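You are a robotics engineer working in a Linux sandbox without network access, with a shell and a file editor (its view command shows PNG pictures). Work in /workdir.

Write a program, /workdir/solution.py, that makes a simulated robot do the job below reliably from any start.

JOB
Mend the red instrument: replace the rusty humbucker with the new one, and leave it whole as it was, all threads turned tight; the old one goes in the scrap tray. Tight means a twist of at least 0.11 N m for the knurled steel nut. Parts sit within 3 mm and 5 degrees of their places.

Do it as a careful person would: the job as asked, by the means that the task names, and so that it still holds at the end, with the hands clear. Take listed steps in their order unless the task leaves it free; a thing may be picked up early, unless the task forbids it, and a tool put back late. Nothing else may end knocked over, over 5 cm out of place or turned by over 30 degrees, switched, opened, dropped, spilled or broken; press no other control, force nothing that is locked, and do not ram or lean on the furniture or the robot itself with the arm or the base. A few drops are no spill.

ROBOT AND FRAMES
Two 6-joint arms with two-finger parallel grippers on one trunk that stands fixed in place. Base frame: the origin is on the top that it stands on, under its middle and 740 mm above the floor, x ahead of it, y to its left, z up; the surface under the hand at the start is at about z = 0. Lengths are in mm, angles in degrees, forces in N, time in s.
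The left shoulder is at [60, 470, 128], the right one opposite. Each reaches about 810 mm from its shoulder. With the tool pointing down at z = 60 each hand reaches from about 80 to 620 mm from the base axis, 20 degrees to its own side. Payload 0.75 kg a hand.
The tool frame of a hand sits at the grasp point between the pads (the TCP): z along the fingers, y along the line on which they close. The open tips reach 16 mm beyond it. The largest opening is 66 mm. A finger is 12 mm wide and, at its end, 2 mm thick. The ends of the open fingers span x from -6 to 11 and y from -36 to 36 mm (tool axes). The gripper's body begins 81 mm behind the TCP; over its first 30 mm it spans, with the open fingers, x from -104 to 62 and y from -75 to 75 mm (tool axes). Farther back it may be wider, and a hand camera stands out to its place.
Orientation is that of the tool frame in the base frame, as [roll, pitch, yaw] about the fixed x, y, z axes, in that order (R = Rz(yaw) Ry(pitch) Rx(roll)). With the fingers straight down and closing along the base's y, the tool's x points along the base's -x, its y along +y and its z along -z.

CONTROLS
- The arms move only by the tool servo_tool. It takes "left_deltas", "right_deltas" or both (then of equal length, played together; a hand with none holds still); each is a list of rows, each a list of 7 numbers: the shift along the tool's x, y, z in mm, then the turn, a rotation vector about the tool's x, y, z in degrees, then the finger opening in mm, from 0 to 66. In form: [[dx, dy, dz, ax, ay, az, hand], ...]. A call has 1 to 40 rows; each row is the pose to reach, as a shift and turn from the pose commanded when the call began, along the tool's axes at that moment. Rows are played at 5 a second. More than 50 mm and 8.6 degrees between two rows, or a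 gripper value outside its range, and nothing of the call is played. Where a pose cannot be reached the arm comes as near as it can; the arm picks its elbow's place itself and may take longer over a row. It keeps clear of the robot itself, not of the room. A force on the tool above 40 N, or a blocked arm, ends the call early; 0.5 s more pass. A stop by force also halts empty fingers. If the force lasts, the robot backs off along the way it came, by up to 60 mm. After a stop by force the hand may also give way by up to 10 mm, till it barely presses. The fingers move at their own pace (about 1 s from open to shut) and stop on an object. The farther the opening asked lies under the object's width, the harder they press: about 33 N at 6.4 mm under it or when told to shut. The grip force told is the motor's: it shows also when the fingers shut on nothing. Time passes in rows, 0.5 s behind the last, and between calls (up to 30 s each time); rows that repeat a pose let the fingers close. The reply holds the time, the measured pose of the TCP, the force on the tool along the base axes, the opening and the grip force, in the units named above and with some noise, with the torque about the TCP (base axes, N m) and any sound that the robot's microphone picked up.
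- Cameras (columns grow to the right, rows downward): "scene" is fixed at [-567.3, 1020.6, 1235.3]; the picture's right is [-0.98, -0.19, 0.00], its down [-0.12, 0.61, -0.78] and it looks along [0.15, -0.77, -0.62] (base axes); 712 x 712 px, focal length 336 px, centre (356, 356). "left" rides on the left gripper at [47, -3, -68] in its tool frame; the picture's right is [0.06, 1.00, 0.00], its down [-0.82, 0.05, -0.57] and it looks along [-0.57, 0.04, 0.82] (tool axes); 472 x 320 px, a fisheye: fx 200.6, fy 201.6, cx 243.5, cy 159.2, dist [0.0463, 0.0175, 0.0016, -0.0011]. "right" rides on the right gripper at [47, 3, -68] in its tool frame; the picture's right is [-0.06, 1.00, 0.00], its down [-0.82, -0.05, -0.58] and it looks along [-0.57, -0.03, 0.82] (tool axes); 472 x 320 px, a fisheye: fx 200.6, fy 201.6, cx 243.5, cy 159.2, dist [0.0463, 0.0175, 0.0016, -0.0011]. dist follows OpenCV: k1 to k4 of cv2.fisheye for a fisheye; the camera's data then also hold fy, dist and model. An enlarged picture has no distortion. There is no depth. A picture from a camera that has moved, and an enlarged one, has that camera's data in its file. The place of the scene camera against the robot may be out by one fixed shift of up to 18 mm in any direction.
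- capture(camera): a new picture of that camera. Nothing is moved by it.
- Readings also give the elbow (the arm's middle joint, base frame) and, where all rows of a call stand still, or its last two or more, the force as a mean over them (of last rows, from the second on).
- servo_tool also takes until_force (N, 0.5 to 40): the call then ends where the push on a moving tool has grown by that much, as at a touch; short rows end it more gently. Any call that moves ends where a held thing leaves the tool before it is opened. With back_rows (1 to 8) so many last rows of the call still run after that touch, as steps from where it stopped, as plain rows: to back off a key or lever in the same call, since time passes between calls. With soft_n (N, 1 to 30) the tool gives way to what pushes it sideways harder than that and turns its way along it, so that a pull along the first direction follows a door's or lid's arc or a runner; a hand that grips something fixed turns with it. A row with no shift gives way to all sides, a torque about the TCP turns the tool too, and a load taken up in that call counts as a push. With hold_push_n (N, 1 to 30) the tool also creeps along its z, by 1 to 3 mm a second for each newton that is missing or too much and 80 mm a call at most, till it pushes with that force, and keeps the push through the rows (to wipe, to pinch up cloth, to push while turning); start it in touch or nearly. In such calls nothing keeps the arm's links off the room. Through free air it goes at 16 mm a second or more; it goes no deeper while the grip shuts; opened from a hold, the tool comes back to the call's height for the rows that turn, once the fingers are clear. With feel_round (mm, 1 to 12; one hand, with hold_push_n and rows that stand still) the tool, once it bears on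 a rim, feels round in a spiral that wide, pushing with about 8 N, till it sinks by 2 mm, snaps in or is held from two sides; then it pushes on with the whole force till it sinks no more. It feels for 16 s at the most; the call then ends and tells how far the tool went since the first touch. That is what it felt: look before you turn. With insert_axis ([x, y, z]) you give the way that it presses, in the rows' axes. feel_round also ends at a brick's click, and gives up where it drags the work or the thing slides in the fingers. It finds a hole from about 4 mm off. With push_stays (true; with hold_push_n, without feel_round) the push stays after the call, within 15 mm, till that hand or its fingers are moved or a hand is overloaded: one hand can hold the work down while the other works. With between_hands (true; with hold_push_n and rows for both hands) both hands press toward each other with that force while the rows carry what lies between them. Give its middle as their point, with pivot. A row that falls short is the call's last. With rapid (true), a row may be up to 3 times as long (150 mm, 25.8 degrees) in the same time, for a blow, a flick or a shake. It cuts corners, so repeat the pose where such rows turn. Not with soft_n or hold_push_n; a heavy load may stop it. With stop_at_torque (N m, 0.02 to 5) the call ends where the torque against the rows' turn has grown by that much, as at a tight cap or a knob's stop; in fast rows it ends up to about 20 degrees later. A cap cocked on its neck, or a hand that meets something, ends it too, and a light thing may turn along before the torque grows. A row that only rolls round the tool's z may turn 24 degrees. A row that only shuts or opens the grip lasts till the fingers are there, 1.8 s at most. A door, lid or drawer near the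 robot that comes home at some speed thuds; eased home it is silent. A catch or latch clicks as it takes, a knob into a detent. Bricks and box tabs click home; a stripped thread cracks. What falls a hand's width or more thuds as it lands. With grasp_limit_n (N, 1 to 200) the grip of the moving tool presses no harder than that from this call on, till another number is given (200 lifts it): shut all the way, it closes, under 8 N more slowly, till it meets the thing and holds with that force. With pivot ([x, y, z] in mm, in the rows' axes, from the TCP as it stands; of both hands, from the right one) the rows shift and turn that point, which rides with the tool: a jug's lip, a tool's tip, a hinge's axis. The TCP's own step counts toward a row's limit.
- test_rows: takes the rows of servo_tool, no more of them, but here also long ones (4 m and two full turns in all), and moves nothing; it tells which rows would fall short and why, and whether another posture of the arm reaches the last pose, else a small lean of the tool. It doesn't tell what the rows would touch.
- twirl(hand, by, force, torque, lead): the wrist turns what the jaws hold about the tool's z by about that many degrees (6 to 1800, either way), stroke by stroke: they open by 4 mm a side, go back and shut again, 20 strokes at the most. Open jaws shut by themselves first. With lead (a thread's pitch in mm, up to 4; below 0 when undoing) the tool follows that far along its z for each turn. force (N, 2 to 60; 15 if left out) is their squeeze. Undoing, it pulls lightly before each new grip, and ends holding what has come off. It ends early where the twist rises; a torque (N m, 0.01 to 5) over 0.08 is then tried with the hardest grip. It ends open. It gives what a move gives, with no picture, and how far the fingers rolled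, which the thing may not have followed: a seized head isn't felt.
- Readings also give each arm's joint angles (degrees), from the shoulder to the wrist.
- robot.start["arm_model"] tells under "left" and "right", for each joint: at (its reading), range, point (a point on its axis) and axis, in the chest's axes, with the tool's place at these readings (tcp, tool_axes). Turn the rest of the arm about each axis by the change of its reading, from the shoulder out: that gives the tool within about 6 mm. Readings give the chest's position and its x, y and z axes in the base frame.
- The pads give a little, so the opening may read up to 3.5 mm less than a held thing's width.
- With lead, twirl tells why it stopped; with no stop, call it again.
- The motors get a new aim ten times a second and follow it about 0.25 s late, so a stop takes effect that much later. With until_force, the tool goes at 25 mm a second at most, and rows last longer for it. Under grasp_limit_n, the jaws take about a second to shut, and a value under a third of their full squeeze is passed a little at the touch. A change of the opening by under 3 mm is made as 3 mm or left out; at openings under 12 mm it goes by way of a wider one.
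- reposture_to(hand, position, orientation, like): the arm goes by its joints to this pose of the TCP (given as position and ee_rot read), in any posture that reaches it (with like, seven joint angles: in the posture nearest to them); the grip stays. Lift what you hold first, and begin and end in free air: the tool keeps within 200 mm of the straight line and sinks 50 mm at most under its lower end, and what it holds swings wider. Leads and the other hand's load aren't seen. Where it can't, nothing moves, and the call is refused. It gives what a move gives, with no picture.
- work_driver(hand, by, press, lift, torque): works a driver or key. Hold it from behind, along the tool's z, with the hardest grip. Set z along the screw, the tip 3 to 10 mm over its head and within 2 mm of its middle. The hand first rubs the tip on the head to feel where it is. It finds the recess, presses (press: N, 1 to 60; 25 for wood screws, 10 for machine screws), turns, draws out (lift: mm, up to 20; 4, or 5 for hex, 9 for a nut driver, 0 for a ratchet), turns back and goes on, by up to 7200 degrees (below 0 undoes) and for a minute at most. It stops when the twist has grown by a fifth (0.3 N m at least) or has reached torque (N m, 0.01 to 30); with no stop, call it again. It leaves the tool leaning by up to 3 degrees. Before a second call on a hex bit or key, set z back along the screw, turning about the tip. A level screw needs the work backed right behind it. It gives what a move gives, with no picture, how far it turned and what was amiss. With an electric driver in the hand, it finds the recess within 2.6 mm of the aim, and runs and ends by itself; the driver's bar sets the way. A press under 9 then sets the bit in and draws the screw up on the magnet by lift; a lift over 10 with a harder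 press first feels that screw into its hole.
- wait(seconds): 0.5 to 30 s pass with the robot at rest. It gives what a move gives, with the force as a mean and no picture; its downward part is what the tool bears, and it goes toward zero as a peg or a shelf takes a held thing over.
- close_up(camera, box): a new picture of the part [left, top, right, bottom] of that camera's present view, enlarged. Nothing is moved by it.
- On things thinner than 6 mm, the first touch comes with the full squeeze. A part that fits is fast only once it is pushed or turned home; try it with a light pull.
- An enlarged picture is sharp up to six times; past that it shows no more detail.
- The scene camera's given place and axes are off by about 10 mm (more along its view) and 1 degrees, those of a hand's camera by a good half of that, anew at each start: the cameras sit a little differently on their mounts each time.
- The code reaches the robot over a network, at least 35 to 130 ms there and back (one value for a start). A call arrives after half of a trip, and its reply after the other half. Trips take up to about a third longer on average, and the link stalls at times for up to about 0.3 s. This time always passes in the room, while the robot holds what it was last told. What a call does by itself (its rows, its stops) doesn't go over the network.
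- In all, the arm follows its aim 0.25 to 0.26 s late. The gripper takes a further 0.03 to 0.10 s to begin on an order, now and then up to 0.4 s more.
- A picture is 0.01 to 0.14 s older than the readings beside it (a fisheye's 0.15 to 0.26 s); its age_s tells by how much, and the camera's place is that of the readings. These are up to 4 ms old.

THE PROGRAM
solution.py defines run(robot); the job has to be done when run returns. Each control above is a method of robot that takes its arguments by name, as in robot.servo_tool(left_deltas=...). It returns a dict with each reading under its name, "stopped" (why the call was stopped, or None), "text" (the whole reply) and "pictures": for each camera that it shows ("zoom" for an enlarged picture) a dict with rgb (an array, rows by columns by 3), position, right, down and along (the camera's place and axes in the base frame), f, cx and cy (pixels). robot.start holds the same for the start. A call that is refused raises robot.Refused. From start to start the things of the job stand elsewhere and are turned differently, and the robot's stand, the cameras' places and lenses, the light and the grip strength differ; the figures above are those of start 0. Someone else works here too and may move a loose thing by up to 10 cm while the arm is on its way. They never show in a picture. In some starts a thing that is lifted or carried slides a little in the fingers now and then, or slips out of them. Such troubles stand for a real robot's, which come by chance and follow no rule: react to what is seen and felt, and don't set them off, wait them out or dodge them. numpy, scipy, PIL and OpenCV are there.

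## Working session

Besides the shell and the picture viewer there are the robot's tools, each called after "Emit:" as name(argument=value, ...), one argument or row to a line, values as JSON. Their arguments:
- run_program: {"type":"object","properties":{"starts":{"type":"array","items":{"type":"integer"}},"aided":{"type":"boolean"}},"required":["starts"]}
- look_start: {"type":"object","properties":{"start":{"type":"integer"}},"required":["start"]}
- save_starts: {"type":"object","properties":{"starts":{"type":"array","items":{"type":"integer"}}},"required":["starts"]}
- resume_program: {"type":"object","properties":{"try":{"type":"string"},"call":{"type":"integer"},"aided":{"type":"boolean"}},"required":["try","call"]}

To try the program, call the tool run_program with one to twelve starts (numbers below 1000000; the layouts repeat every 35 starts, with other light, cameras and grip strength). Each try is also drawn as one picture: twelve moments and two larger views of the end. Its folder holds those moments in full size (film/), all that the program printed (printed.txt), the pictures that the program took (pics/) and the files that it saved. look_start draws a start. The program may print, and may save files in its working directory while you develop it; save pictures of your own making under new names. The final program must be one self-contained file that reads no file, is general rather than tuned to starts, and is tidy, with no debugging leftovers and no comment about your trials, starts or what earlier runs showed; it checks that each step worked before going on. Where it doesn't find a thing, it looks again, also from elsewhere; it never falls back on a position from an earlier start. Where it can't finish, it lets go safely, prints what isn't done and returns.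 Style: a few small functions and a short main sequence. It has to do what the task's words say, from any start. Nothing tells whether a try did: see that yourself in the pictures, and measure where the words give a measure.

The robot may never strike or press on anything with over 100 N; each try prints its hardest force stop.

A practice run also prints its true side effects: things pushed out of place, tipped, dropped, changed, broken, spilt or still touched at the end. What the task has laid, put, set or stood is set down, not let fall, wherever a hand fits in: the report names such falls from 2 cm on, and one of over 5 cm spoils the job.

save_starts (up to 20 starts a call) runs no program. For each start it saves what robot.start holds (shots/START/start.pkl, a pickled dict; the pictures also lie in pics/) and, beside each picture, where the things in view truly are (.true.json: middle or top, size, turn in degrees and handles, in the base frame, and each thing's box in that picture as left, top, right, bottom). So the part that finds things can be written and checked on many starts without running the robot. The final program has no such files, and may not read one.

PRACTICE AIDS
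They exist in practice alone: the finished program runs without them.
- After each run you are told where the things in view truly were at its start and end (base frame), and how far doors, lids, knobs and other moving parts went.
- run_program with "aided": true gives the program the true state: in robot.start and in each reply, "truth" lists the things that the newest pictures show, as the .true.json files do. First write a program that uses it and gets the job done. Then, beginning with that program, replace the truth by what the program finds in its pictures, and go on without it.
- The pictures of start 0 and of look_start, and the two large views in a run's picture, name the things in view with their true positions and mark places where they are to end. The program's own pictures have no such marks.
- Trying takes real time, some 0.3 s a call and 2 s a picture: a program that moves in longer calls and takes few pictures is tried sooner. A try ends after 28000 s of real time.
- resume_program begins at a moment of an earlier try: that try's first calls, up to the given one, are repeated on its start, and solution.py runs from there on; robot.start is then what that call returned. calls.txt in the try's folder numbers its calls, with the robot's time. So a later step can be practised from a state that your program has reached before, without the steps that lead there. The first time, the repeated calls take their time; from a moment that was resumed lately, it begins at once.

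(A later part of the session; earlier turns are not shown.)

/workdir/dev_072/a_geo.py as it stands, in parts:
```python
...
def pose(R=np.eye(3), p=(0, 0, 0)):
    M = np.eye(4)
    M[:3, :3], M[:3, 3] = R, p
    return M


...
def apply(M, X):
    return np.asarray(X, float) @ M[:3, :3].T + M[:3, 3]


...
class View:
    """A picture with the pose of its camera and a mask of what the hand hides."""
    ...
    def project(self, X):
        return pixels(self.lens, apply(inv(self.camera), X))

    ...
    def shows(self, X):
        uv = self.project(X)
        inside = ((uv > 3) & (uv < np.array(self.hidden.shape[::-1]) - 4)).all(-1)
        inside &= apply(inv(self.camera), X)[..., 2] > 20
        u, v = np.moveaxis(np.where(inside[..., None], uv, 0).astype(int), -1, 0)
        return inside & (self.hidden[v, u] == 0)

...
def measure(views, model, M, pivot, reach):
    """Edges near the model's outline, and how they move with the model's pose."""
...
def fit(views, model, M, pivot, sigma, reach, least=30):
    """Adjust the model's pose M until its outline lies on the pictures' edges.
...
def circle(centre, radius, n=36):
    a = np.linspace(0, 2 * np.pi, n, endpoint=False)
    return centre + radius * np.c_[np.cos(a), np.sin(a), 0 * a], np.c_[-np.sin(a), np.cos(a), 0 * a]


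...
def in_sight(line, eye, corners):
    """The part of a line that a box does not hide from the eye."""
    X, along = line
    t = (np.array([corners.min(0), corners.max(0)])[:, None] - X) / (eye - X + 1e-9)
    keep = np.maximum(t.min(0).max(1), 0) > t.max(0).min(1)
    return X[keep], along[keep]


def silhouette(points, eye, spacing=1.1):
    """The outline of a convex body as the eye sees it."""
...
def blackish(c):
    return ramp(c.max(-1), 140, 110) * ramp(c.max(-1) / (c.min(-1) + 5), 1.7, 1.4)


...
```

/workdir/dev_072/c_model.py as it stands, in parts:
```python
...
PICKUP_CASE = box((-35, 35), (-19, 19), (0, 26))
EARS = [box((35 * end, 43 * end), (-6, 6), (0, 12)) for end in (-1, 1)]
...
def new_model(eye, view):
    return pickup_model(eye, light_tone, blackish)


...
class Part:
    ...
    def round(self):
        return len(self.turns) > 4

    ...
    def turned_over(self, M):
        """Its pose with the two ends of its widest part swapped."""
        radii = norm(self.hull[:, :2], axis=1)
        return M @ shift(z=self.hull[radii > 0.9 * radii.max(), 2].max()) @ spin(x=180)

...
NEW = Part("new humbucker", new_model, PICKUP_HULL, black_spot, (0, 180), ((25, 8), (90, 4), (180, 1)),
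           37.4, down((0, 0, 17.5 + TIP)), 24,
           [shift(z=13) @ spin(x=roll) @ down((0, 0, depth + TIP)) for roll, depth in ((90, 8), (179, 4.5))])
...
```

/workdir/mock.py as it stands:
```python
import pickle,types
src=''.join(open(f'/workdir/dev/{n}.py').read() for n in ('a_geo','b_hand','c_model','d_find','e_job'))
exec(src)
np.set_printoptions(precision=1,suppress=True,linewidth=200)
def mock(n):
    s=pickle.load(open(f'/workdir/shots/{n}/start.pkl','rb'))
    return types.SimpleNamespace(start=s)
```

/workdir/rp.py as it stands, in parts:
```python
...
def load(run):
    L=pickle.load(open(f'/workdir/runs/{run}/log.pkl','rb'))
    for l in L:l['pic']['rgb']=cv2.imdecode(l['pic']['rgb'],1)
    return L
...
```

```bash
cd /workdir; sed -n '101,140p' runs/076_start0/printed.txt | cut -c1-160; cat mont.py; cat dev/z_debug.py | head -141
```

```text
HELD at call 93 [([169.0, -264.0, 115.0], 144.0, 0, [101.0, 128.0])]
  r travel [ 194.3 -299.5  130.2] miss [-2.5 -0.2  1.4] [ 0.2  0.4 -0.2] gap 37.4 c95 
  r travel [ 194.3 -299.5   86.8] miss [-0.8 -0.1  1.3] [0.1 0.1 0.2] gap 37.4 c96 
  r grip at [ 195.4 -299.6   85.1] j6 69.0 F [-1.8, -1.5, 0.5] Tz 0.02 gap 66.0 c97 
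  r t_drop [ 218.5 -299.6  104.2] miss [-0.  -0.1 -0. ] [ 0.2  0.1 -0.1] gap 66.0 c98 
  r rise [ 218.6 -299.5  130.2] miss [-0.1  0.9  0.2] [ 0.4  0.  -0. ] gap 66.0 c99 
  r travel [ 218.7 -300.4  130. ] miss [-0.1 -0.1 -0.2] [-0.1 -0.   0. ] gap 66.0 c100 
 > fix False [ -2.55 -12.4   -2.69  -2.81   0.51  -0.52]
  r travel [ 250.  -299.1  200. ] miss [-0.1  0.5  3.6] [ 0.6 -0.6  0. ] gap 66.0 c111 
  r travel [ 250.  -299.1  200. ] miss [ 0.9  0.9 -0.7] [-0.2  0.   0.1] gap 66.0 c112 
   fit closed_model #[51, 52] share 0.86 ev 8.1 d [-2.47 -0.37  0.24] [-0.01  0.8   1.4 ]
   fit closed_model #[51, 52] share 0.86 ev 8.0 d [-2.52 -0.37  0.29] [-0.02  0.8   1.39]
 > fix True [ -0.07 -12.09  -2.9   -2.79  -0.26  -1.94]
  r travel [ 250.  -319.1  200. ] miss [0.8 0.4 0.3] [-0.1 -0.3 -0.2] gap 66.0 c126 
  r travel [ 250.  -319.1  200. ] miss [0.3 0.6 0.2] [ 0.1 -0.2 -0. ] gap 66.0 c127 
 > fix False [ -0.07 -12.09  -2.9   -2.79  -0.26  -1.94]
  r travel [ 320.  -259.1  200. ] miss [ 1.6  0.3 -0.6] [-0.1 -0.2  0.2] gap 66.0 c141 
  r travel [ 320.  -259.1  200. ] miss [1.2 0.4 1.8] [ 0.2 -0.3  0. ] gap 66.0 c142 
   fit closed_model #[77, 78] share 0.90 ev 11.3 d [-0.22  0.68  0.48] [-0.27  0.11  0.1 ]
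 > fix True [  0.15 -12.77  -3.38  -2.52  -0.36  -2.04]
  r travel [ 250.  -169.1  200. ] miss [ 0.2 -0.7  0.4] [ 0.3 -0.1 -0.1] gap 66.0 c150 
  r travel [ 250.  -169.1  200. ] miss [ 0.5 -0.6  0.9] [ 0.2 -0.2 -0.1] gap 66.0 c151 
   fit closed_model #[84, 85] share 0.97 ev 13.8 d [-2.53 -0.5  -0.3 ] [ 0.56  0.06 -0.46]
 > fix True [  2.68 -12.25  -3.08  -3.08  -0.44  -1.58]
   fit new_model #[87] share 0.70 ev 2.8 d [-8.39 12.36  3.95] [-0.53  0.98 20.18]
   fit new_model #[87] share 0.70 ev 2.8 d [-8.54 10.5   0.13] [ 3.72  3.21 19.75]
  r travel [ 250. -420.  200.] miss [ 1.8 -0.8 -0.6] [0.  0.5 0. ] gap 66.0 c166 
  r travel [ 250. -420.  200.] miss [0.4 0.  0.8] [-0.2 -0.2 -0. ] gap 66.0 c167 
 > fix False [  2.68 -12.25  -3.08  -3.08  -0.44  -1.58]
  r travel [ 250.  -169.1  200. ] miss [ 0.8 -0.9  1.6] [ 0.2 -0.   0.1] gap 66.0 c181 
  r travel [ 250.  -169.1  200. ] miss [ 0.5 -0.3  0.9] [ 0.1 -0.1 -0.2] gap 66.0 c182 
   fit closed_model #[111, 112] share 1.00 ev 11.5 d [ 1.09  0.78 -1.1 ] [-0.19 -0.86 -0.85]
 > fix True [  1.62 -13.05  -1.97  -2.89   0.4   -0.7 ]
  r travel [ 340. -420.  200.] miss [ 2.8 -0.3 -2.5] [-0.1  0.2 -0.1] gap 66.0 c196 
  r travel [ 340. -420.  200.] miss [ 1.7 -0.2  1.7] [ 0.1 -0.5 -0.2] gap 66.0 c197 
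   fit closed_model #[124, 125] share 0.87 ev 7.3 d [ 9.68 -4.07  2.4 ] [-0.85 -0.66  1.18]
   fit closed_model #[124, 125] share 0.87 ev 7.3 d [ 9.95 -4.44  2.77] [-0.86 -0.6   1.23]
 > fix True [-8.26 -8.36 -4.56 -2.03  1.03 -1.91]
 > search new humbucker [ 222.4 -295.5   18.3   50.7   86.2] mid [ 209. -296.   19.] true [([215.0, -293.0, 19.0], -179.0, 90, [0.0, 38.0])]
DROPPED at call 206
import pickle,cv2,numpy as np,sys
# mont.py RUN_startN id id ...  (suffix e = draw edges)
L=pickle.load(open(f'runs/{sys.argv[1]}/log.pkl','rb'))
out=[]
for a in sys.argv[2:]:
    e=L[int(a)]; im=cv2.imdecode(e['pic']['rgb'],1)[...,::-1].copy()
    im=cv2.resize(im,(400,400)); cv2.putText(im,a,(5,20),0,.7,(0,255,255),2); out.append(im)
while len(out)%3: out.append(0*out[0])
cv2.imwrite('m.png',np.vstack([np.hstack(out[k:k+3]) for k in range(0,len(out),3)]))


# ---------------------------------------------------------------- DEV ONLY
import pickle, base64, types, copy
np.set_printoptions(precision=2, suppress=True, linewidth=200)
LOG, MOVES = [], []
_fit, _move, _look = fit, Arm.move, Hand.picture
def fit(views, model, M, pivot, sigma, reach, **k):
    out = _fit(views, model, M, pivot, sigma, reach, **k)
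    d = out[0] @ inv(M); pv = np.asarray(pivot, float)
    if not QUIET[0] or out.evidence > 2.5: print(f'   fit {getattr(model, "__name__", "?")} #{[getattr(v, "id", -1) for v in views]} share {out[1]:.2f} ev {out.evidence:.1f} d', apply(d, pv) - pv, rotvec(d))
    for v in views:
        if hasattr(v, 'id') and v.id < len(LOG):
            LOG[v.id]['fits'].append(dict(name=getattr(model, '__name__', '?'), M0=M, M=out[0], share=out[1], ev=out.evidence, camera=v.camera, pivot=pv, sigma=sigma, reach=reach, hidden=LOG[v.id]['fits'][0]['hidden'] if LOG[v.id]['fits'] else np.packbits(v.hidden),
                                          edges=[] if QUIET[0] and out.evidence < 1.5 else [apply(out[0], e[0]).astype(np.float32) for e in model(apply(inv(out[0]), v.camera[:3, 3]), v)]))
    return out
def move(self, goal, *a, **k):
    import sys
    out = _move(self, goal, *a, **k); m = offset(self.pose, goal)
    print(f'  {self.side[0]} {sys._getframe(1).f_code.co_name} {goal[:3, 3].round(1)} miss {m[:3].round(1)} {m[3:].round(1)} gap {self.gap} c{CALLS[0]}', TEXT[0])
    return out
TEXT, QUIET = [''], [0]
_search = Bench.search
def search(*a):
    QUIET[0] = 1
    try: return _search(*a)
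    finally: QUIET[0] = 0
Bench.search = search
DROP, RNG, DROPS = [None, 0], [None], {}
def look(self, *a, **k):
    v = _look(self, *a, **k); v.id = len(LOG)
    LOG.append(dict(side=self.side, pic=dict(v.lens, rgb=cv2.imencode('.png' if not QUIET[0] else '.jpg', v.lens['rgb'], [cv2.IMWRITE_JPEG_QUALITY, 95, cv2.IMWRITE_JPEG_SAMPLING_FACTOR, cv2.IMWRITE_JPEG_SAMPLING_FACTOR_444])[1]), camera=v.camera, read=self.read, pose=self.pose, eye=self.eye, gap=self.gap, fits=[], tag=TAG[0], truth=LAST[0].get('truth'), joints=self.joints, call=CALLS[0]))
    return v
_rows = Arm.play
def rows(self, *a, **k):
    import sys
    who = sys._getframe(1).f_code.co_name
    if self.part and DROP[0] is not None and who == 'move' and set(k) <= {'opening'} and sys._getframe(3).f_code.co_name in ('travel', 'rise', 'take'):
        aims, here = a[0], self.aim
        for n, M in enumerate(aims):
            DROP[0] -= norm(offset(here, M)[:3]); here = M
            if DROP[0] < 0:
                DROP[0] = None if not DROP[1] else RNG[0].uniform(20, 300); DROP[1] = max(DROP[1] - 1, 0)
                rr = self.rows(aims[:n + 1]); key = list(rr)[0]
                if norm(rr[key][0][:3]) > 45: DROP[0] = 0; break
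                for r in rr[key][max(n - 1, 0):]: r[6] = min(self.gap + 6, 66)
                self.call(self.robot.servo_tool, **rr); self.aim = aims[n]
                print('DROPPED', self.part.name, 'at', self.pose[:3, 3].round(), 'c', CALLS[0])
                _rows(self, [self.aim] * 2) if self.gap > self.part.width + 4 else 0; return _rows(self, [self.aim] * 2, 0)
    out = _rows(self, *a, **k); TEXT[0] = extra(out)[:150]
    MOVES.append(dict(side=self.side, aim=self.aim, read=self.read, q=self.solve(self.read), qa=self.solve(self.aim), F=out[self.side + '_ft_force'], T=out[self.side + '_wrist_torque'], by=who, tag=TAG[0], text=extra(out)))
    if who not in ('move', 'tune'):
        print(f'  {self.side[0]} {who} at {self.pose[:3, 3].round(1)} j6 {self.joints[5]} F {out[self.side + "_ft_force"]} Tz {out[self.side + "_wrist_torque"][2]} gap {self.gap} c{CALLS[0]}', TEXT[0])
    return out
Arm.move, Hand.picture, Arm.play = move, look, rows
def traced(owner, name, show=lambda a, out: ''):
    f = getattr(owner, name) if owner else globals()[name]
    def g(*a, **k):
        out = f(*a, **k); print(f' > {name}', show(a, out)); return out
    setattr(owner, name, g) if owner else globals().__setitem__(name, g)
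def brief(M): return None if M is None else np.r_[M[:3, 3], heading(M), norm(swing(M[:3, 2], (0, 0, 1)))].round(1)
traced(Arm, 'tune', lambda a, o: f'{a[0].side} sag {a[0].sag} friction {a[0].friction}')
traced(Hand, 'fix', lambda a, o: f'{o} {a[0].error}')
traced(Bench, 'search', lambda a, o: f'{a[2].name} {brief(a[2].pose)} mid {apply(a[2].pose, a[2].middle).round()} true {truth({"nut": "knurled steel nut", "knob": "dome knob"}.get(a[2].name, a[2].name), a[2].pose[:3, 3])}')
traced(Bench, 'free_spot', lambda a, o: brief(o))
traced(Bench, 'choose_grasp', lambda a, o: f'{brief(a[2].pose)} {offset(a[2].grasp, o[0])} {o[1]}')
traced(Bench, 'check_seated', lambda a, o: f'{a[2].name} {offset(a[2].seat, a[2].pose)}')
traced(Hand, 'see_held', lambda a, o: f'{o} {offset(inv(a[0].part.grasp), a[0].held)}')
traced(None, "notice_bore")
traced(None, 'screw_down', lambda a, o: f'{o:.3f}')
TAG, CALLS, LAST, CHECK = [''], [0], [{}], {}
def tag(t): TAG[0] = t; print('==', t, 'call', CALLS[0])
def extra(reply):
    return ' | '.join(l for l in reply['text'].split('\n') if not l.startswith(("stops so far", 'left_', 'right_', 'chest', 'time_s', 'left joints', 'right joints')))
def truth(name, near=None):
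    T = LAST[0].get('truth') or []; T = T['things'] if isinstance(T, dict) else T
    T = [t for t in T if t['name'] == name and 'centre' in t]
    if near is not None: T = sorted(T, key=lambda t: norm(np.array(t['centre'][:2]) - near[:2]))[:1]
    return [(t['centre'], t['yaw'], t['tilt'], t['foot_top_z']) for t in T]
class Spy:
    def __init__(s, robot): s.__dict__['r'] = robot
    def __getattr__(s, n):
        f = getattr(s.r, n)
        if n in ('start', 'Refused'): return f
        def g(**k):
            CALLS[0] += 1
            LAST[0] = f(**k)
            return LAST[0]
        return g
class P(pickle.Pickler):
    def persistent_id(s, o):
        if isinstance(o, Spy): return 'robot'
        if isinstance(o, np.ndarray) and o.ndim == 3 and o.shape[2] == 3 and o.shape[0] > 100: return ('im',) + o.shape
        if isinstance(o, type) and globals().get(o.__name__) is o: return ('g', o.__name__)
        if isinstance(o, types.FunctionType) and globals().get(o.__name__) is o: return ('g', o.__name__)
def freeze(o):
    import io; b = io.BytesIO(); P(b).dump(o); return b.getvalue()
def thaw(b, robot):
    import io
    class U(pickle.Unpickler):
        def persistent_load(s, p):
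            return robot if p == 'robot' else globals()[p[1]] if p[0] == 'g' else np.zeros(p[1:], np.uint8)
    return U(io.BytesIO(b)).load()
RESUME, STOP, SEED = None, (), 0
def steps():
    names = 'cameras find supplies pull0 pull1 undo0 undo1 undo2 lift scrap new refit nut0 nut1 nut2 knob0 knob1 clear'.split()
    return [(n, *s[1:]) for n, s in zip(names, STEPS)]
def t_new(bench):
    hand = bench.right; rest(bench.left)
    spot = bench.free_spot(hand, bench.new, NEW.grasp)
    def deliver():
        hand.travel(shift(z=39) @ bench.new.seat @ inv(hand.held)); bench.set_down(hand, spot)
    bench.handle(hand, bench.new, deliver)
def run(robot):
    robot = Spy(robot)
    try:
        if RESUME:
            name, CALLS[0], blob = RESUME
            job = thaw(base64.b64decode(blob), robot)
            job.barred = getattr(job, 'barred', covered([]))
            todo = steps()[[s[0] for s in steps()].index(name):]
        else:
            job, todo = Bench(robot), steps()
        for name, step, *args in todo:
            tag(name)
            CHECK[name] = (CALLS[0], freeze(job))
            if name in STOP: break
            if RNG[0] is None: RNG[0] = np.random.default_rng(int(abs(robot.start['pictures']['left']['rgb'].sum() if 'left' in robot.start.get('pictures', {}) else CALLS[0])) + SEED)
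            DROP[:] = [None, 0]
            if name in DROPS and RNG[0].uniform() < DROPS[name][0]: DROP[:] = [RNG[0].uniform(*DROPS[name][1:3]), DROPS[name][3]]
            carry_out(job, step, *args)
        print('FINISHED')
    except Failed as e:
        import traceback; print('FAILED', TAG[0], e, '||', extra({'text': '', **LAST[0]})[:300], [f.name for f in traceback.extract_tb(e.__traceback__)])
    except Exception:
        import traceback; print('FAILED CRASH', TAG[0], traceback.format_exc())
    finally:
        pickle.dump(LOG, open('log.pkl', 'wb'))
        pickle.dump(MOVES, open('moves.pkl', 'wb'))
        pickle.dump(CHECK, open('check.pkl', 'wb'))
        print('. ' * 5 + '\n' * 3000)
```

```bash
cd /workdir; cat > q28.py <<'E'
import pickle,sys,numpy as np
L=pickle.load(open(f'runs/{sys.argv[1]}/log.pkl','rb'))
for i in range(int(sys.argv[2]),int(sys.argv[3])):
    e=L[i]
    f=[x for x in e['fits'] if x['name']=='new_model']
    if not f: continue
    b=max(f,key=lambda x:x['ev'])
    if b['ev']>0.5: print(i,e['call'],len(f),'cam',e['camera'][:3,3].round(),'best',round(b['share'],2),round(b['ev'],1),b['M'][:3,3].round(),'z',b['M'][:3,2].round(2))
E
python3 q28.py 076_start0 36 140; rm -f m.png
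```

```text
36 80 14 cam [ 256. -280.  274.] best 1.0 7.5 [ 165. -270.   -2.] z [-0.01 -0.    1.  ]
37 84 1 cam [ 137. -303.  153.] best 1.0 8.1 [ 158. -269.    0.] z [0.02 0.   1.  ]
38 86 1 cam [ 134. -304.  112.] best 1.0 8.1 [ 160. -269.    0.] z [0.02 0.   1.  ]
39 91 1 cam [ 136. -302.  127.] best 0.96 7.2 [ 160. -268.   31.] z [ 0.01 -0.    1.  ]
40 93 1 cam [ 136. -302.  198.] best 0.92 6.6 [ 160. -268.  102.] z [ 0.02 -0.    1.  ]
44 104 27 cam [ 266. -342.  171.] best 0.56 1.0 [ 229. -296.   18.] z [-1.   -0.03 -0.04]
49 109 31 cam [ 266. -342.  171.] best 0.54 0.8 [ 247. -294.   11.] z [ 0.48 -0.07  0.87]
62 124 48 cam [ 194. -297.  250.] best 0.5 0.6 [ 235. -564.    5.] z [-0.05  0.23  0.97]
63 125 24 cam [ 194. -297.  250.] best 0.58 1.5 [ 357. -561.    1.] z [ 0.   -0.63  0.78]
83 149 52 cam [ 255. -260.  236.] best 0.51 0.8 [ 321. -535.   16.] z [ 0.01 -0.17  0.99]
87 155 26 cam [ 210. -167.  261.] best 0.7 2.8 [ 222. -296.   18.] z [-1.    0.    0.07]
101 171 28 cam [ 220. -420.  268.] best 0.64 2.1 [ 213. -309.   20.] z [ 1.   -0.    0.02]
114 186 26 cam [ 247. -169.  275.] best 0.59 1.4 [ 221. -303.    9.] z [-1.   -0.   -0.04]
132 206 48 cam [ 265. -414.  234.] best 0.53 0.7 [ 353. -146.   62.] z [0.01 0.37 0.93]
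137 286 3 cam [ 218. -346.  161.] best 0.67 2.5 [ 220. -296.   11.] z [-1.    0.02  0.1 ]
138 287 24 cam [ 218. -347.  161.] best 0.71 3.0 [ 222. -296.   10.] z [-1.    0.01  0.03]
139 289 3 cam [ 215. -341.  115.] best 0.69 2.7 [ 220. -297.   13.] z [-0.99  0.02  0.14]
```

```bash
cd /workdir; rm -f m.png; python3 mont.py 076_start0 44 87 101 137 139 140
```

```text
(no output)
```

View /workdir/m.png

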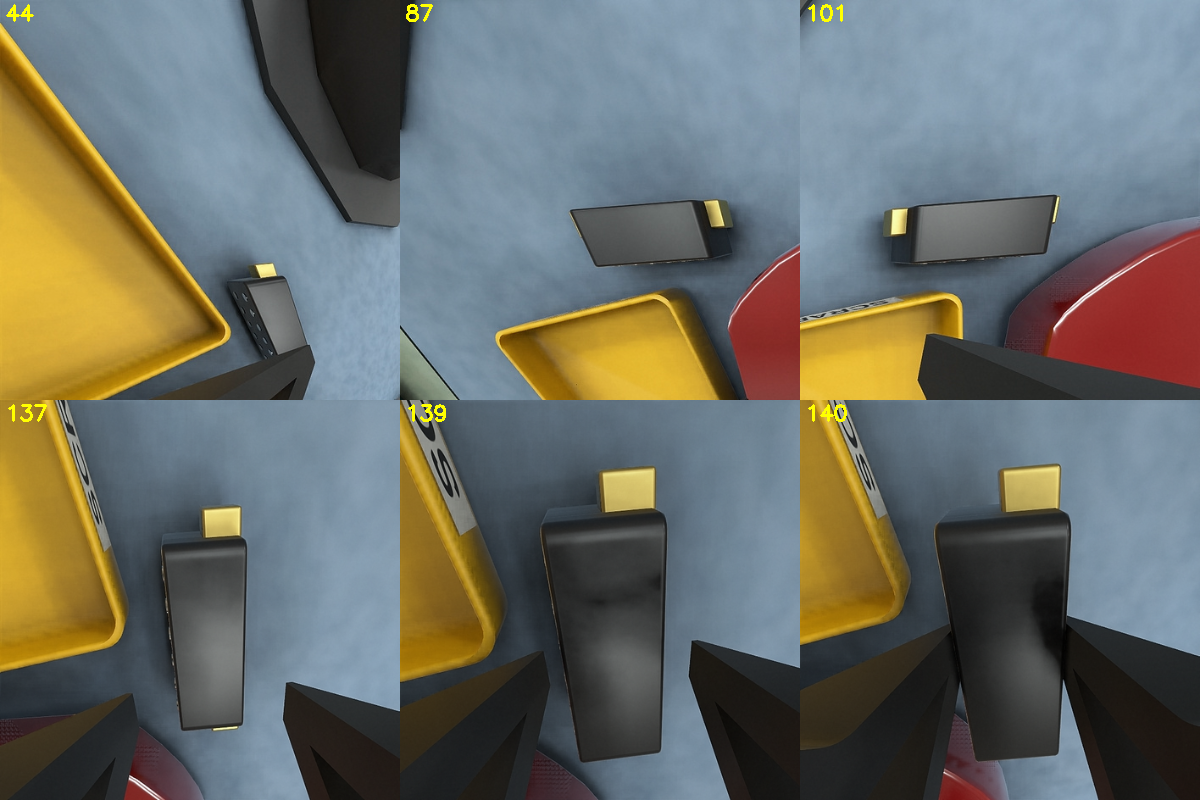

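```bash
cd /workdir; sed -n '95,368p' dev/a_geo.py
```

```text
def down(point, yaw=0.0):
    """Tool pose with the fingers straight down; at yaw 0 the camera looks along +x."""
    return shift(*point) @ spin(z=yaw) @ spin(y=180)


# ---------------------------------------------------------------- fitting outlines to pictures

def camera_pose(pic):
    axes = np.c_[pic["right"], pic["down"], pic["along"]]
    return pose(Rotation.from_matrix(axes).as_matrix(), pic["position"])


def pixels(lens, v):
    """Where points, given in the camera's frame, lie in its picture."""
    if "dist" not in lens:
        return v[..., :2] / np.maximum(v[..., 2:], 1) * lens["f"] + (lens["cx"], lens["cy"])
    angle = np.arctan2(norm(v[..., :2], axis=-1), v[..., 2])[..., None]
    bent = angle * np.polyval([*lens["dist"][::-1], 1], angle ** 2)
    return unit(v[..., :2]) * bent * (lens["f"], lens["fy"]) + (lens["cx"], lens["cy"])


class View:
    """A picture with the pose of its camera and a mask of what the hand hides."""

    def __init__(self, pic, camera):
        self.lens, self.camera = pic, camera
        self.rgb = pic["rgb"].astype(np.float32)
        self.hidden = np.zeros(self.rgb.shape[:2], np.uint8)

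    def project(self, X):
        return pixels(self.lens, apply(inv(self.camera), X))

    def hide(self, X, margin=4):
        hull = cv2.convexHull(self.project(X).clip(-9999, 9999).astype(np.int32))
        cv2.fillConvexPoly(self.hidden, hull, 1)
        cv2.polylines(self.hidden, [hull], True, 1, 2 * margin)

    def shows(self, X):
        uv = self.project(X)
        inside = ((uv > 3) & (uv < np.array(self.hidden.shape[::-1]) - 4)).all(-1)
        inside &= apply(inv(self.camera), X)[..., 2] > 20
        u, v = np.moveaxis(np.where(inside[..., None], uv, 0).astype(int), -1, 0)
        return inside & (self.hidden[v, u] == 0)

    def colours(self, X):
        """Colours at a 2-D array of points; black where they are not shown."""
        rgb = cv2.remap(self.rgb, self.project(X).astype(np.float32), None, cv2.INTER_LINEAR)
        return rgb * self.shows(X)[..., None]


def colour_steps(rgb, uv, normal, reach, tone):
    """Offsets and weights of the four likeliest edges along each normal."""
    step = 0.5 if reach < 10 else 1.0
    s = np.arange(-reach - 4, reach + 4.01, step)
    line = (uv[:, None] + normal[:, None] * s[:, None]).astype(np.float32)
    side = (normal[:, None, ::-1] * (1, -1)).astype(np.float32)
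    profile = sum(cv2.remap(rgb, line + k * side, None, cv2.INTER_LINEAR, borderMode=cv2.BORDER_REPLICATE)
                  for k in (-1, 0, 1)) / 3
    slope = norm(gaussian_filter1d(profile, 0.8 / step, axis=1, order=1), axis=2) / step
    m = int(3 / step)
    a, b, c = slope[:, m - 1:-m - 1], slope[:, m:-m], slope[:, m + 1:1 - m]
    weight = ((b > a) & (b >= c)) * ramp(b, 2, 8) * tone(profile[:, :-2 * m], profile[:, 2 * m:])
    place = s[m:-m] + step * np.clip(0.5 * (a - c) / np.minimum(a - 2 * b + c, -1e-6), -0.5, 0.5)
    best = np.argsort(-weight * (1 + b / 200), 1)[:, :4]
    return np.take_along_axis(place, best, 1), np.take_along_axis(weight, best, 1)


def measure(views, model, M, pivot, reach):
    """Edges near the model's outline, and how they move with the model's pose."""
    found = [(np.zeros((0, 6)), np.zeros((0, 4)), np.zeros((0, 4)))]
    for view in views:
        for X, along, tone in model(apply(inv(M), view.camera[:3, 3]), view):
            X, along = apply(M, X), along @ M[:3, :3].T
            shown = view.shows(X)
            if not shown.any():
                continue
            X, along = X[shown], along[shown]
            v, uv = apply(inv(view.camera), X), view.project(X)
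            normal = unit(view.project(X + 0.05 * along) - uv)[:, ::-1] * (-1, 1)
            g = np.c_[normal, -(normal * v[:, :2]).sum(1) / v[:, 2]] * view.lens["f"] / v[:, 2:]
            g = g @ view.camera[:3, :3].T
            found.append((np.c_[g, np.radians(np.cross(X - pivot, g))],
                          *colour_steps(view.rgb, uv, normal, reach, tone)))
    return [np.concatenate(part) for part in zip(*found)]


class Match(NamedTuple):
    """A fitted pose, the share of the visible outline that lies on edges, and that outline's points."""
    pose: np.ndarray
    share: float = 0.0
    count: int = 0

    @property
    def evidence(self):
        """How far it stands out from a match by chance."""
        return (self.share - 0.45) * np.sqrt(self.count)


def fit(views, model, M, pivot, sigma, reach, least=30):
    """Adjust the model's pose M until its outline lies on the pictures' edges.

    model(eye, view) lists edges as (points, directions, tone), with the inside
    on their left; sigma is the doubt about M (shift, turn about pivot) and reach
    the first search range in pixels.
    """
    pivot, total = np.asarray(pivot, float), np.zeros(6)
    prior = np.diag(1 / np.square(sigma))
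    rng = np.random.default_rng(0)
    for reach in [r for r in (80, 50, 25, 12, 5) if r <= reach] + [2]:
        J, place, weight = measure(views, model, nudge(total, pivot) @ M, pivot + total[:3], reach)
        if len(J) < least:
            return Match(M)
        spread = inv(prior + J.T @ J / len(J) / (reach / 4) ** 2)
        x = rng.multivariate_normal(np.zeros(6), spread, 40 if reach > 2 else 1)
        x[0] = 0
        for width in np.geomspace(reach / 4, max(reach / 10, 0.4), 10):
            miss = place - (x @ J.T)[..., None]
            share = weight * np.exp(-0.5 * (miss / width) ** 2)
            support = share.sum(2) + 0.05
            share /= support[..., None] * (3 * width) ** 2
            pull = (share * miss).sum(2) @ J - (total + x) @ prior
            x += np.linalg.solve((J.T * share.sum(2)[:, None]) @ J + prior, pull[..., None])[..., 0]
        best = np.argmax(np.log(support).sum(1) / 9 - 0.5 * ((total + x) ** 2 @ prior).sum(1))
        total += x[best]
    close = abs(miss[best]) < np.maximum(1.2, 0.2 * norm(J[:, :3], axis=1, keepdims=True))
    return Match(nudge(total, pivot) @ M, (close & (weight > 0.2)).any(1).mean(), len(J))


def polyline(P, spacing, closed=True, trim=0.0):
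    """Sample points and directions along a line through the points P."""
    P = np.asarray(P, float)
    X, along = [], []
    for a, b in zip(P, np.roll(P, -1, 0) if closed else P[1:]):
        d, length = unit(b - a), norm(b - a) - 2 * trim
        n = max(round(length / spacing), 1)
        X += [a + d * (trim + length * (k + 0.5) / n) for k in range(n)]
        along += [d] * n
    return np.array(X), np.array(along)


def at_height(P, z):
    return np.c_[P, np.full(len(P), z)]


def circle(centre, radius, n=36):
    a = np.linspace(0, 2 * np.pi, n, endpoint=False)
    return centre + radius * np.c_[np.cos(a), np.sin(a), 0 * a], np.c_[-np.sin(a), np.cos(a), 0 * a]


def around(M, radius):
    """Eight poses in a level ring round the pose M."""
    return [shift(*step) @ M for step in circle(0, radius, 8)[0]]


def rectangle(x0, x1, y0, y1, z=0.0, spacing=2.0, trim=2.0):
    return polyline(at_height([(x0, y0), (x1, y0), (x1, y1), (x0, y1)], z), spacing, trim=trim)


def prism(rim, low, high, eye):
    """The silhouette of an upright prism as it is seen from above."""
    X, along = rim
    return np.c_[X[:, :2], np.where(np.cross(along, eye - X)[:, 2] < 0, low, high)], along


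def facing(rim, eye):
    """The sides of an outline that face the eye."""
    X, along = rim
    keep = np.cross(along, unit(eye - X))[:, 2] < -0.1
    return X[keep], along[keep]


def in_sight(line, eye, corners):
    """The part of a line that a box does not hide from the eye."""
    X, along = line
    t = (np.array([corners.min(0), corners.max(0)])[:, None] - X) / (eye - X + 1e-9)
    keep = np.maximum(t.min(0).max(1), 0) > t.max(0).min(1)
    return X[keep], along[keep]


def silhouette(points, eye, spacing=1.1):
    """The outline of a convex body as the eye sees it."""
    rays = points - eye
    ahead = unit(rays.mean(0))
    right = unit(np.cross(ahead, (0.1, 0.2, 1)))
    flat = rays @ np.c_[right, np.cross(right, ahead)] * norm(rays.mean(0)) / (rays @ ahead)[:, None]
    ring = cv2.convexHull(flat.astype(np.float32), returnPoints=False)[:, 0]
    ring = np.r_[ring, ring[0]]
    run = np.cumsum(norm(np.diff(flat[ring], axis=0, prepend=flat[ring[:1]]), axis=1))
    steps = np.interp(np.arange(spacing / 2, run[-1], spacing), run, range(len(ring)))
    a, b = points[ring[steps.astype(int)]], points[ring[steps.astype(int) + 1]]
    return a + (b - a) * (steps % 1)[:, None], unit(b - a)


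def lathed(profile, n=48):
    """Points on a body of revolution with this profile of (radius, height)."""
    return np.concatenate([circle((0, 0, z), radius, n)[0] for radius, z in profile])


def box(x, y, z):
    return np.array([(a, b, c) for a in x for b in y for c in z], float)


# Tones: how well the colours inside and outside of an edge suit it.

def dark_tone(a, b):
    return ramp(a.max(-1), 95, 65) * ramp(b.max(-1) - a.max(-1), 8, 30)


def creamy(c):
    r, g, b = np.moveaxis(c + 1, -1, 0)
    return ramp(g / r, 0.8, 0.88) * ramp(g, 60, 90) * ramp(g / b, 0.9, 0.96)


def reddish(c):
    return ramp(c[..., 0] / (c[..., 1:].max(-1) + 8), 1.25, 1.7)


def yellowish(c):
    r, g, b = np.moveaxis(c + 1, -1, 0)
    return ramp(b / g, 0.62, 0.45) * ramp(g / r, 0.55, 0.65)


def brownish(c):
    r, g, b = np.moveaxis(cv2.blur(c, (3, 3)) + 1, -1, 0)
    return ramp(abs(r / g - 1.55), 0.5, 0.38) * ramp(abs(g / b - 1.4), 0.38, 0.28) * ramp(g, 170, 140)


def blackish(c):
    return ramp(c.max(-1), 140, 110) * ramp(c.max(-1) / (c.min(-1) + 5), 1.7, 1.4)


def oddness(rgb, reach):
    """How much each colour of a map differs from nearly all those so many cells away, unless it is the body's red."""
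    tone = np.log(cv2.blur(rgb, (3, 3)) + 20)
    steps = circle(0, reach, 16)[0][:, :2].round().astype(int)
    gaps = np.sort([norm(tone - np.roll(tone, step, (0, 1)), axis=-1) for step in steps], 0)
    return ramp(gaps[1], 0.05, 0.33) * ramp(rgb[..., 0] / (rgb[..., 1:].max(-1) + 8), 2.1, 1.7)


def small_spot(rgb):
    return oddness(rgb, 13)


def black_spot(rgb):
    return oddness(rgb, 30) * blackish(rgb)


def yellow_tone(a, b):
    return ramp(yellowish(a) - yellowish(b), 0.1, 0.5)


def cream_tone(a, b):
    return creamy(a) * (0.3 + 0.7 * ramp(a[..., 1] - b[..., 1], 10, 40))


def silver_tone(a, b):
    return light_tone(a, b) * ramp(a[..., 1] / (a[..., 0] + 1), 0.8, 0.9)


def on_red_tone(a, b):
    return np.maximum(ramp(reddish(b) - reddish(a), 0.2, 0.6), 0.5 * ramp(b.min(-1) - a.max(-1), 20, 60))


def light_tone(a, b):
    return ramp(a[..., 1] - b[..., 1], 8, 30)


def shade_tone(a, b):
    return light_tone(b, a)


def any_tone(a, b):
    return np.ones(a.shape[:-1])
```

```bash
cd /workdir; cat q21.py | head -50; cat rp.py | head -40
```

```text
"""rank of the true place among the candidates: q21.py PART RUNS (builds cache), variants inside"""
exec(open('/workdir/rp.py').read().split("if __name__")[0])
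def things(l):
    T=l['truth'] or [];return T['things'] if isinstance(T,dict) else T
P,TN={'knob':(KNOB,'dome knob'),'nut':(NUT,'knurled steel nut'),'new':(NEW,'new humbucker'),'rusty':(RUSTY,'rusty humbucker')}[sys.argv[1]]
C=[];lens=pickle.load(open('shots/12/start.pkl','rb'))['pictures']['left']
for run in sys.argv[2:]:
    L=load(run);gs={g[1][0].id:g for n in ('closed_model','open_model') for g in groups(L,n)};last=[]
    for i in sorted(gs):
        f,vs=gs[i];G=f['M0'];l=vs[0].log
        if l['tag']=='find' or l['pose'][2,3]<120:continue
        for v in vs:v.camera=((G@inv(f['M'])) if f['share']>.68 else np.eye(4))@v.camera
        floor=covered([apply(G,BODY)])*BODY_TOP;height=floor+.7*np.ptp(P.hull[:,2])
        T={tuple(t['centre']):t for v in vs for t in things(v.log) if t['name']==TN}
        shown=View(lens,l['pose']@l['eye']).shows(relief(height))
        for c,t in T.items():
            c=np.array(c,float)
            if min(norm(c[:2]-apply(G,(*p,0))[:2]) for p in [*POSTS,(0,0)])<8 or norm(c-l['pose'][:3,3])<45 or not any(v.shows(c[None])[0] for v in vs) or norm(c[:2]-l['pose'][:2,3])>260:continue
            if any(norm(c-a)<5 and norm(l['pose'][:3,3]-b)<30 for a,b in last):continue
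            last.append((c,l['pose'][:3,3]))
            taken=covered([apply(G,top) for top in FITTINGS]+[circle(apply(G,(*p,0)),10)[0] for p in POSTS]+[circle(np.array(o),10)[0] for o in T if norm(np.array(o)-c)>5])
            C.append(dict(run=run,i=i,rgb=top_view(vs,height).astype(np.uint8),ok=shown&~taken,c=c,t=t['tilt'],G=G))
pickle.dump(C,open(f'/workdir/q21_{sys.argv[1]}.pkl','wb'));print(len(C))
"""replay logged fits with the present models: rp.py RUN NAME"""
import sys
exec(open('/workdir/mock.py').read())
np.set_printoptions(precision=2)
def load(run):
    L=pickle.load(open(f'/workdir/runs/{run}/log.pkl','rb'))
    for l in L:l['pic']['rgb']=cv2.imdecode(l['pic']['rgb'],1)
    return L
def groups(L,name):
    G={}
    for i,l in enumerate(L):
        for f in l['fits']:
            if f['name']==name:
                v=View(l['pic'],f['camera']);v.hidden=np.unpackbits(f['hidden'])[:v.hidden.size].reshape(v.hidden.shape);v.gap=l['gap'];v.id=i;v.log=l
                G.setdefault((f['M0'].tobytes(),f['M'].tobytes(),f['reach']),(f,[]))[1].append(v)
    return list(G.values())
def dd(M,f):
    d=M@inv(f['M0']);return np.r_[apply(d,f['pivot'])-f['pivot'],rotvec(d)]
def resid(views,model,M,k):
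    """median signed offset in mm-ish px of the k-th edge group"""
    J,pl,w=measure(views,lambda e,v:[model(e,v)[k]],M,M[:3,3],3)
    ok=w[:,0]>.2
    if ok.sum()<4:return (0,np.nan)
    return int(ok.sum()),round(float(np.median(pl[ok,0]/norm(J[ok,:2],axis=1))),2)
if __name__=='__main__':
    L=load(sys.argv[1]);model=globals()[sys.argv[2]]
    for f,vs in groups(L,sys.argv[2]):
        M,sh=fit(vs,model,f['M0'],f['pivot'],f['sigma'],f['reach'])
        print([v.id for v in vs],vs[0].log['pose'][:3,3].round(),f"{f['share']:.2f}",dd(f['M'],f),f'| {sh:.2f}',dd(M,f)-dd(f['M'],f),*[resid(vs,model,M,int(k)) for k in sys.argv[3:]])
```

```bash
cd /workdir; cat mock.py | head -20; cat > q29.py <<'E'
exec(open('/workdir/rp.py').read().split("if __name__")[0])
L=load(sys.argv[1]);out=[]
for i in map(int,sys.argv[2:]):
    l=L[i];f=max([x for x in l['fits'] if x['name']=='new_model'],key=lambda x:x['ev'])
    v=View(l['pic'],f['camera']);v.hidden=np.unpackbits(l['fits'][0]['hidden'])[:v.hidden.size].reshape(v.hidden.shape);v.gap=l['gap']
    for M in (f['M'],NEW.turned_over(f['M'])):
        m=NEW.fit(v,M,(4,4,4,5,5,5),25)
        im=np.ascontiguousarray(l['pic']['rgb'][...,::-1]).copy()
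        eye=apply(inv(m.pose),v.camera[:3,3])
        P=v.project(apply(m.pose,NEW.hull));lo,hi=P.min(0)-20,P.max(0)+20;c=(lo+hi)/2;h=(hi-lo).max()/2;s=200/h
        im=cv2.warpAffine(im,np.array([[s,0,200-s*c[0]],[0,s,200-s*c[1]]]),(400,400))
        for k,(X,al,tone) in enumerate(new_model(eye,v)):
            J,pl,w=measure([v],lambda e,vv:[(X,al,tone)],m.pose,m.pose[:3,3],2)
            ok=((abs(pl)<np.maximum(1.2,.2*norm(J[:,:3],axis=1,keepdims=True)))&(w>.2)).any(1)
            Xs=apply(m.pose,X);Xs=Xs[v.shows(Xs)]
            for p,o in zip(v.project(Xs),ok):cv2.circle(im,tuple(((p-c)*s+200).astype(int)),2,(0,255,0) if o else (0,0,255),-1)
        cv2.putText(im,f'{i} {m.share:.2f} {m.evidence:.1f} z{m.pose[:3,2].round(1)}',(5,20),0,.55,(0,255,255),2);out.append(im)
while len(out)%4: out.append(0*out[0])
cv2.imwrite('/workdir/m.png',np.vstack([np.hstack(out[k:k+4]) for k in range(0,len(out),4)]))
E
rm -f m.png; OMP_NUM_THREADS=1 python3 q29.py 076_start0 87 101 137 139
```

```text
import pickle,types
src=''.join(open(f'/workdir/dev/{n}.py').read() for n in ('a_geo','b_hand','c_model','d_find','e_job'))
exec(src)
np.set_printoptions(precision=1,suppress=True,linewidth=200)
def mock(n):
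    s=pickle.load(open(f'/workdir/shots/{n}/start.pkl','rb'))
    return types.SimpleNamespace(start=s)
```

View /workdir/m.png

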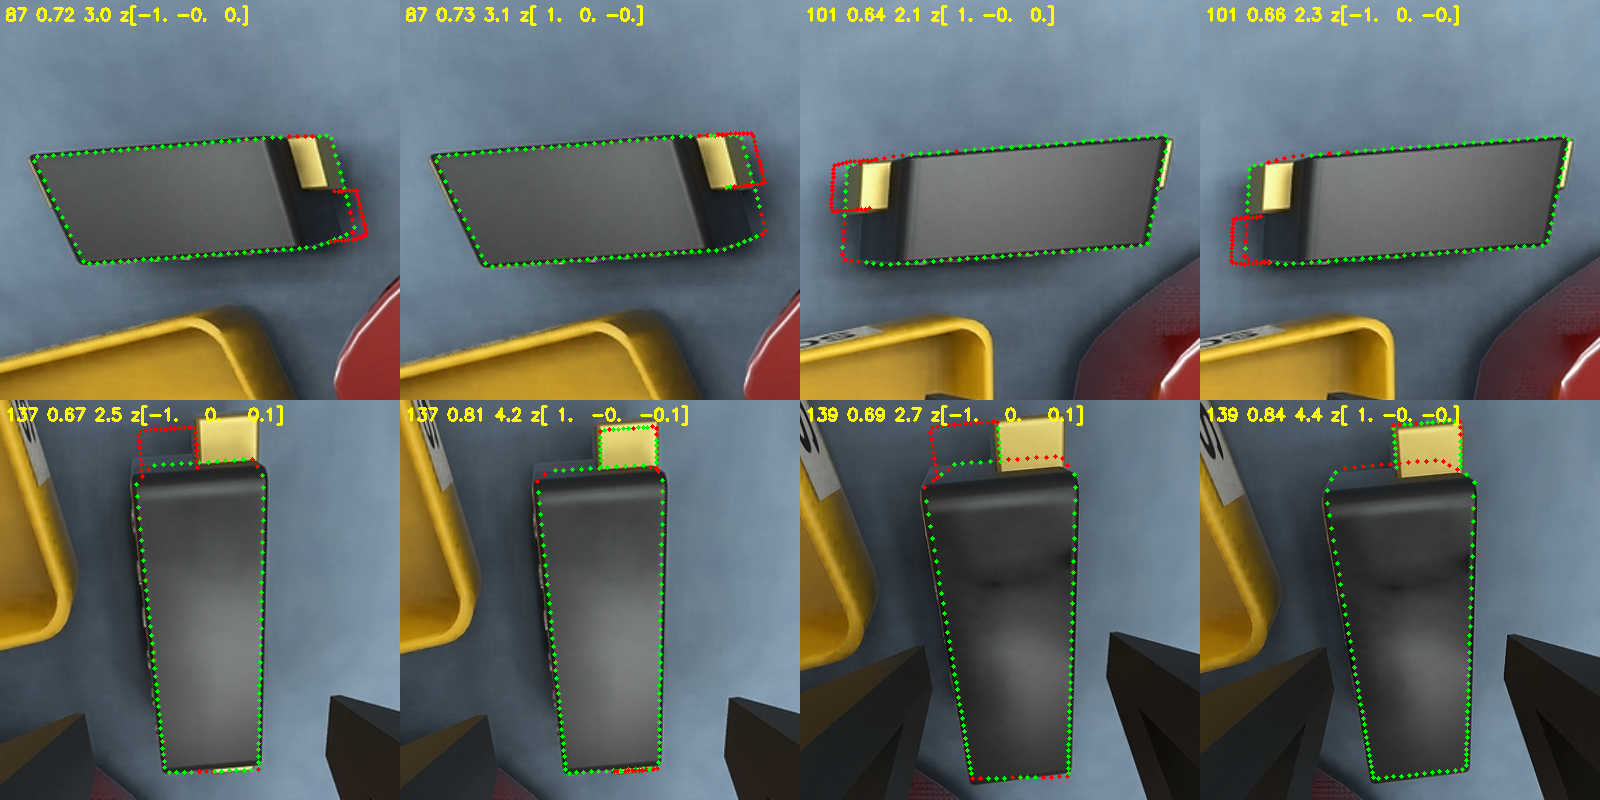

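```bash
cd /workdir; cat > q30.py <<'E'
exec(open('/workdir/rp.py').read().split("if __name__")[0])
L=load(sys.argv[1]);out=[]
def case(r,a=35,b=19): return np.concatenate([circle((x,y,z),r,16)[0] for x in (r-a,a-r) for y in (r-b,b-r) for z in (0,26)])
def mk(r,a,b,occl,ears=EARS):
    C=case(r,a,b)
    def model(eye,view):
        S=silhouette(C,eye,2.2)
        if occl:
            for ear in ears:S=in_sight(S,eye,ear)
        return [(*S,lambda i,_:blackish(i)),*[(*in_sight(silhouette(e,eye),eye,PICKUP_CASE),yellow_tone) for e in ears]]
    return model
V=[]
for i in map(int,sys.argv[2:]):
    l=L[i];f=max([x for x in l['fits'] if x['name']=='new_model'],key=lambda x:x['ev'])
    v=View(l['pic'],f['camera']);v.hidden=np.unpackbits(l['fits'][0]['hidden'])[:v.hidden.size].reshape(v.hidden.shape);v.gap=l['gap']
    M=f['M'] if f['M'][0,2]>0 else NEW.turned_over(f['M'])
    V.append((v,M))
for par in [(0.01,35,19,0),(0.01,35,19,1),(2,35,19,1),(3,35,19,1),(4,35,19,1),(5,35,19,1)]:
    P=replace(NEW,model=mk(*par))
    print(par,[[round(P.fit(v,N,(4,4,4,5,5,5),25).share,2) for N in (M,P.turned_over(M))] for v,M in V])
E
OMP_NUM_THREADS=1 python3 q30.py 076_start0 87 101 137 139 140 141 | sed 's/np.float64//g; s/[()]//g'; python3 q28.py 076_start3 60 400 | head -40
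```

```text
0.01, 35, 19, 0 [[0.71, 0.72], [0.65, 0.66], [0.81, 0.67], [0.86, 0.69], [0.64, 0.52], [0.69, 0.57]]
0.01, 35, 19, 1 [[0.71, 0.72], [0.62, 0.69], [0.83, 0.68], [0.91, 0.69], [0.71, 0.58], [0.76, 0.58]]
2, 35, 19, 1 [[0.72, 0.7], [0.65, 0.68], [0.84, 0.75], [0.9, 0.72], [0.81, 0.59], [0.81, 0.56]]
3, 35, 19, 1 [[0.73, 0.7], [0.62, 0.71], [0.89, 0.75], [0.94, 0.72], [0.84, 0.63], [0.85, 0.58]]
4, 35, 19, 1 [[0.76, 0.65], [0.62, 0.62], [0.86, 0.77], [0.94, 0.73], [0.89, 0.6], [0.91, 0.57]]
5, 35, 19, 1 [[0.78, 0.64], [0.67, 0.61], [0.86, 0.75], [0.92, 0.72], [0.88, 0.65], [0.9, 0.59]]
60 228 1 cam [ 186. -345.  157.] best 1.0 8.1 [ 236. -347.    1.] z [ 0.01 -0.01  1.  ]
61 230 1 cam [ 197. -350.  116.] best 1.0 8.1 [ 235. -346.    2.] z [ 0.01 -0.    1.  ]
62 240 1 cam [ 194. -347.  132.] best 0.92 6.6 [ 235. -346.   33.] z [ 0.01 -0.01  1.  ]
63 242 1 cam [ 193. -346.  201.] best 0.96 7.1 [ 233. -345.  102.] z [ 0.01 -0.    1.  ]
66 252 40 cam [ 252. -216.  165.] best 1.0 7.0 [ 152. -173.   -4.] z [-0.01 -0.01  1.  ]
67 253 38 cam [ 252. -216.  165.] best 1.0 7.0 [ 152. -173.   -4.] z [-0.01 -0.01  1.  ]
70 283 1 cam [ 149. -179.  157.] best 1.0 8.4 [ 161. -173.   -1.] z [ 0.   -0.02  1.  ]
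71 285 1 cam [ 154. -186.  125.] best 0.98 8.0 [ 161. -174.   -1.] z [-0.01 -0.01  1.  ]
72 289 1 cam [ 147. -191.  133.] best 0.96 7.5 [ 160. -175.   28.] z [-0.01 -0.01  1.  ]
73 301 1 cam [ 214. -346.  146.] best 1.0 8.4 [ 220. -344.    1.] z [ 0.01 -0.01  1.  ]
74 306 1 cam [ 181. -346.  160.] best 1.0 8.1 [ 221. -344.    1.] z [ 0.01 -0.    1.  ]
75 308 1 cam [ 182. -345.  116.] best 1.0 8.1 [ 221. -343.    1.] z [ 0.01 -0.01  1.  ]
76 312 1 cam [ 180. -345.  129.] best 0.93 6.8 [ 220. -343.   32.] z [ 0.01 -0.01  1.  ]
77 314 1 cam [ 180. -345.  202.] best 0.99 7.6 [ 219. -343.  105.] z [ 0.01 -0.01  1.  ]
81 326 26 cam [ 258. -208.  171.] best 0.5 0.5 [ 198. -196.   16.] z [-0.89 -0.46 -0.02]
83 328 30 cam [ 258. -208.  172.] best 0.74 3.3 [ 172. -204.   14.] z [0.88 0.47 0.01]
84 329 36 cam [ 258. -208.  172.] best 0.73 3.2 [ 173. -204.   16.] z [0.88 0.47 0.  ]
96 344 26 cam [ 198. -216.  250.] best 0.54 1.0 [ 369. -291.   20.] z [ 0.    0.98 -0.19]
99 347 26 cam [ 198. -215.  250.] best 0.52 1.0 [ 293. -340.    1.] z [ 0.55 -0.15  0.82]
110 365 26 cam [ 254. -233.  278.] best 0.52 0.8 [ 373. -288.   30.] z [-0.02  1.   -0.05]
111 366 26 cam [ 254. -233.  278.] best 0.53 0.9 [ 393. -289.   21.] z [ 0.01  1.   -0.  ]
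129 388 28 cam [212. -78. 270.] best 0.56 1.3 [ 174. -211.   10.] z [ 0.91  0.42 -0.05]
134 393 29 cam [212. -78. 270.] best 0.74 1.6 [ 133. -459.    8.] z [ 0.28 -0.3   0.91]
142 403 28 cam [ 217. -343.  271.] best 0.69 2.7 [ 201. -198.   23.] z [-0.88 -0.48  0.02]
155 423 26 cam [257. -85. 280.] best 0.95 5.3 [ 176. -206.   22.] z [ 0.88  0.47 -0.02]
156 424 26 cam [257. -85. 280.] best 0.95 5.4 [ 176. -206.   22.] z [ 0.88  0.47 -0.02]
159 450 3 cam [ 154. -133.  154.] best 0.65 2.2 [ 174. -198.   22.] z [0.88 0.48 0.04]
160 451 30 cam [ 154. -133.  154.] best 0.69 2.6 [ 178. -205.   22.] z [0.88 0.47 0.02]
161 453 3 cam [ 154. -144.  119.] best 0.63 2.1 [ 176. -204.   20.] z [0.87 0.48 0.02]
162 458 3 cam [ 156. -146.  124.] best 0.55 1.0 [ 177. -204.   48.] z [0.88 0.48 0.05]
163 459 3 cam [ 156. -145.  124.] best 0.54 1.0 [ 176. -204.   52.] z [ 0.88  0.47 -0.03]
164 472 2 cam [ 226. -388.   96.] best 0.99 7.4 [ 204. -286.   -0.] z [ 0.01 -0.02  1.  ]
165 477 1 cam [ 178. -320.  157.] best 0.97 7.7 [ 216. -288.    1.] z [ 0.01 -0.01  1.  ]
166 479 1 cam [ 189. -320.  115.] best 0.98 7.8 [ 215. -287.    0.] z [-0.   -0.01  1.  ]
167 483 1 cam [ 187. -319.  127.] best 0.97 7.4 [ 214. -287.   32.] z [ 0.01 -0.02  1.  ]
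168 485 3 cam [ 187. -320.  200.] best 0.88 6.1 [ 214. -288.  105.] z [-0.   -0.01  1.  ]Traceback (most recent call last):
  File "/workdir/q28.py", line 4, in <module>
    e=L[i]
      ~^^^
IndexError: list index out of range
```

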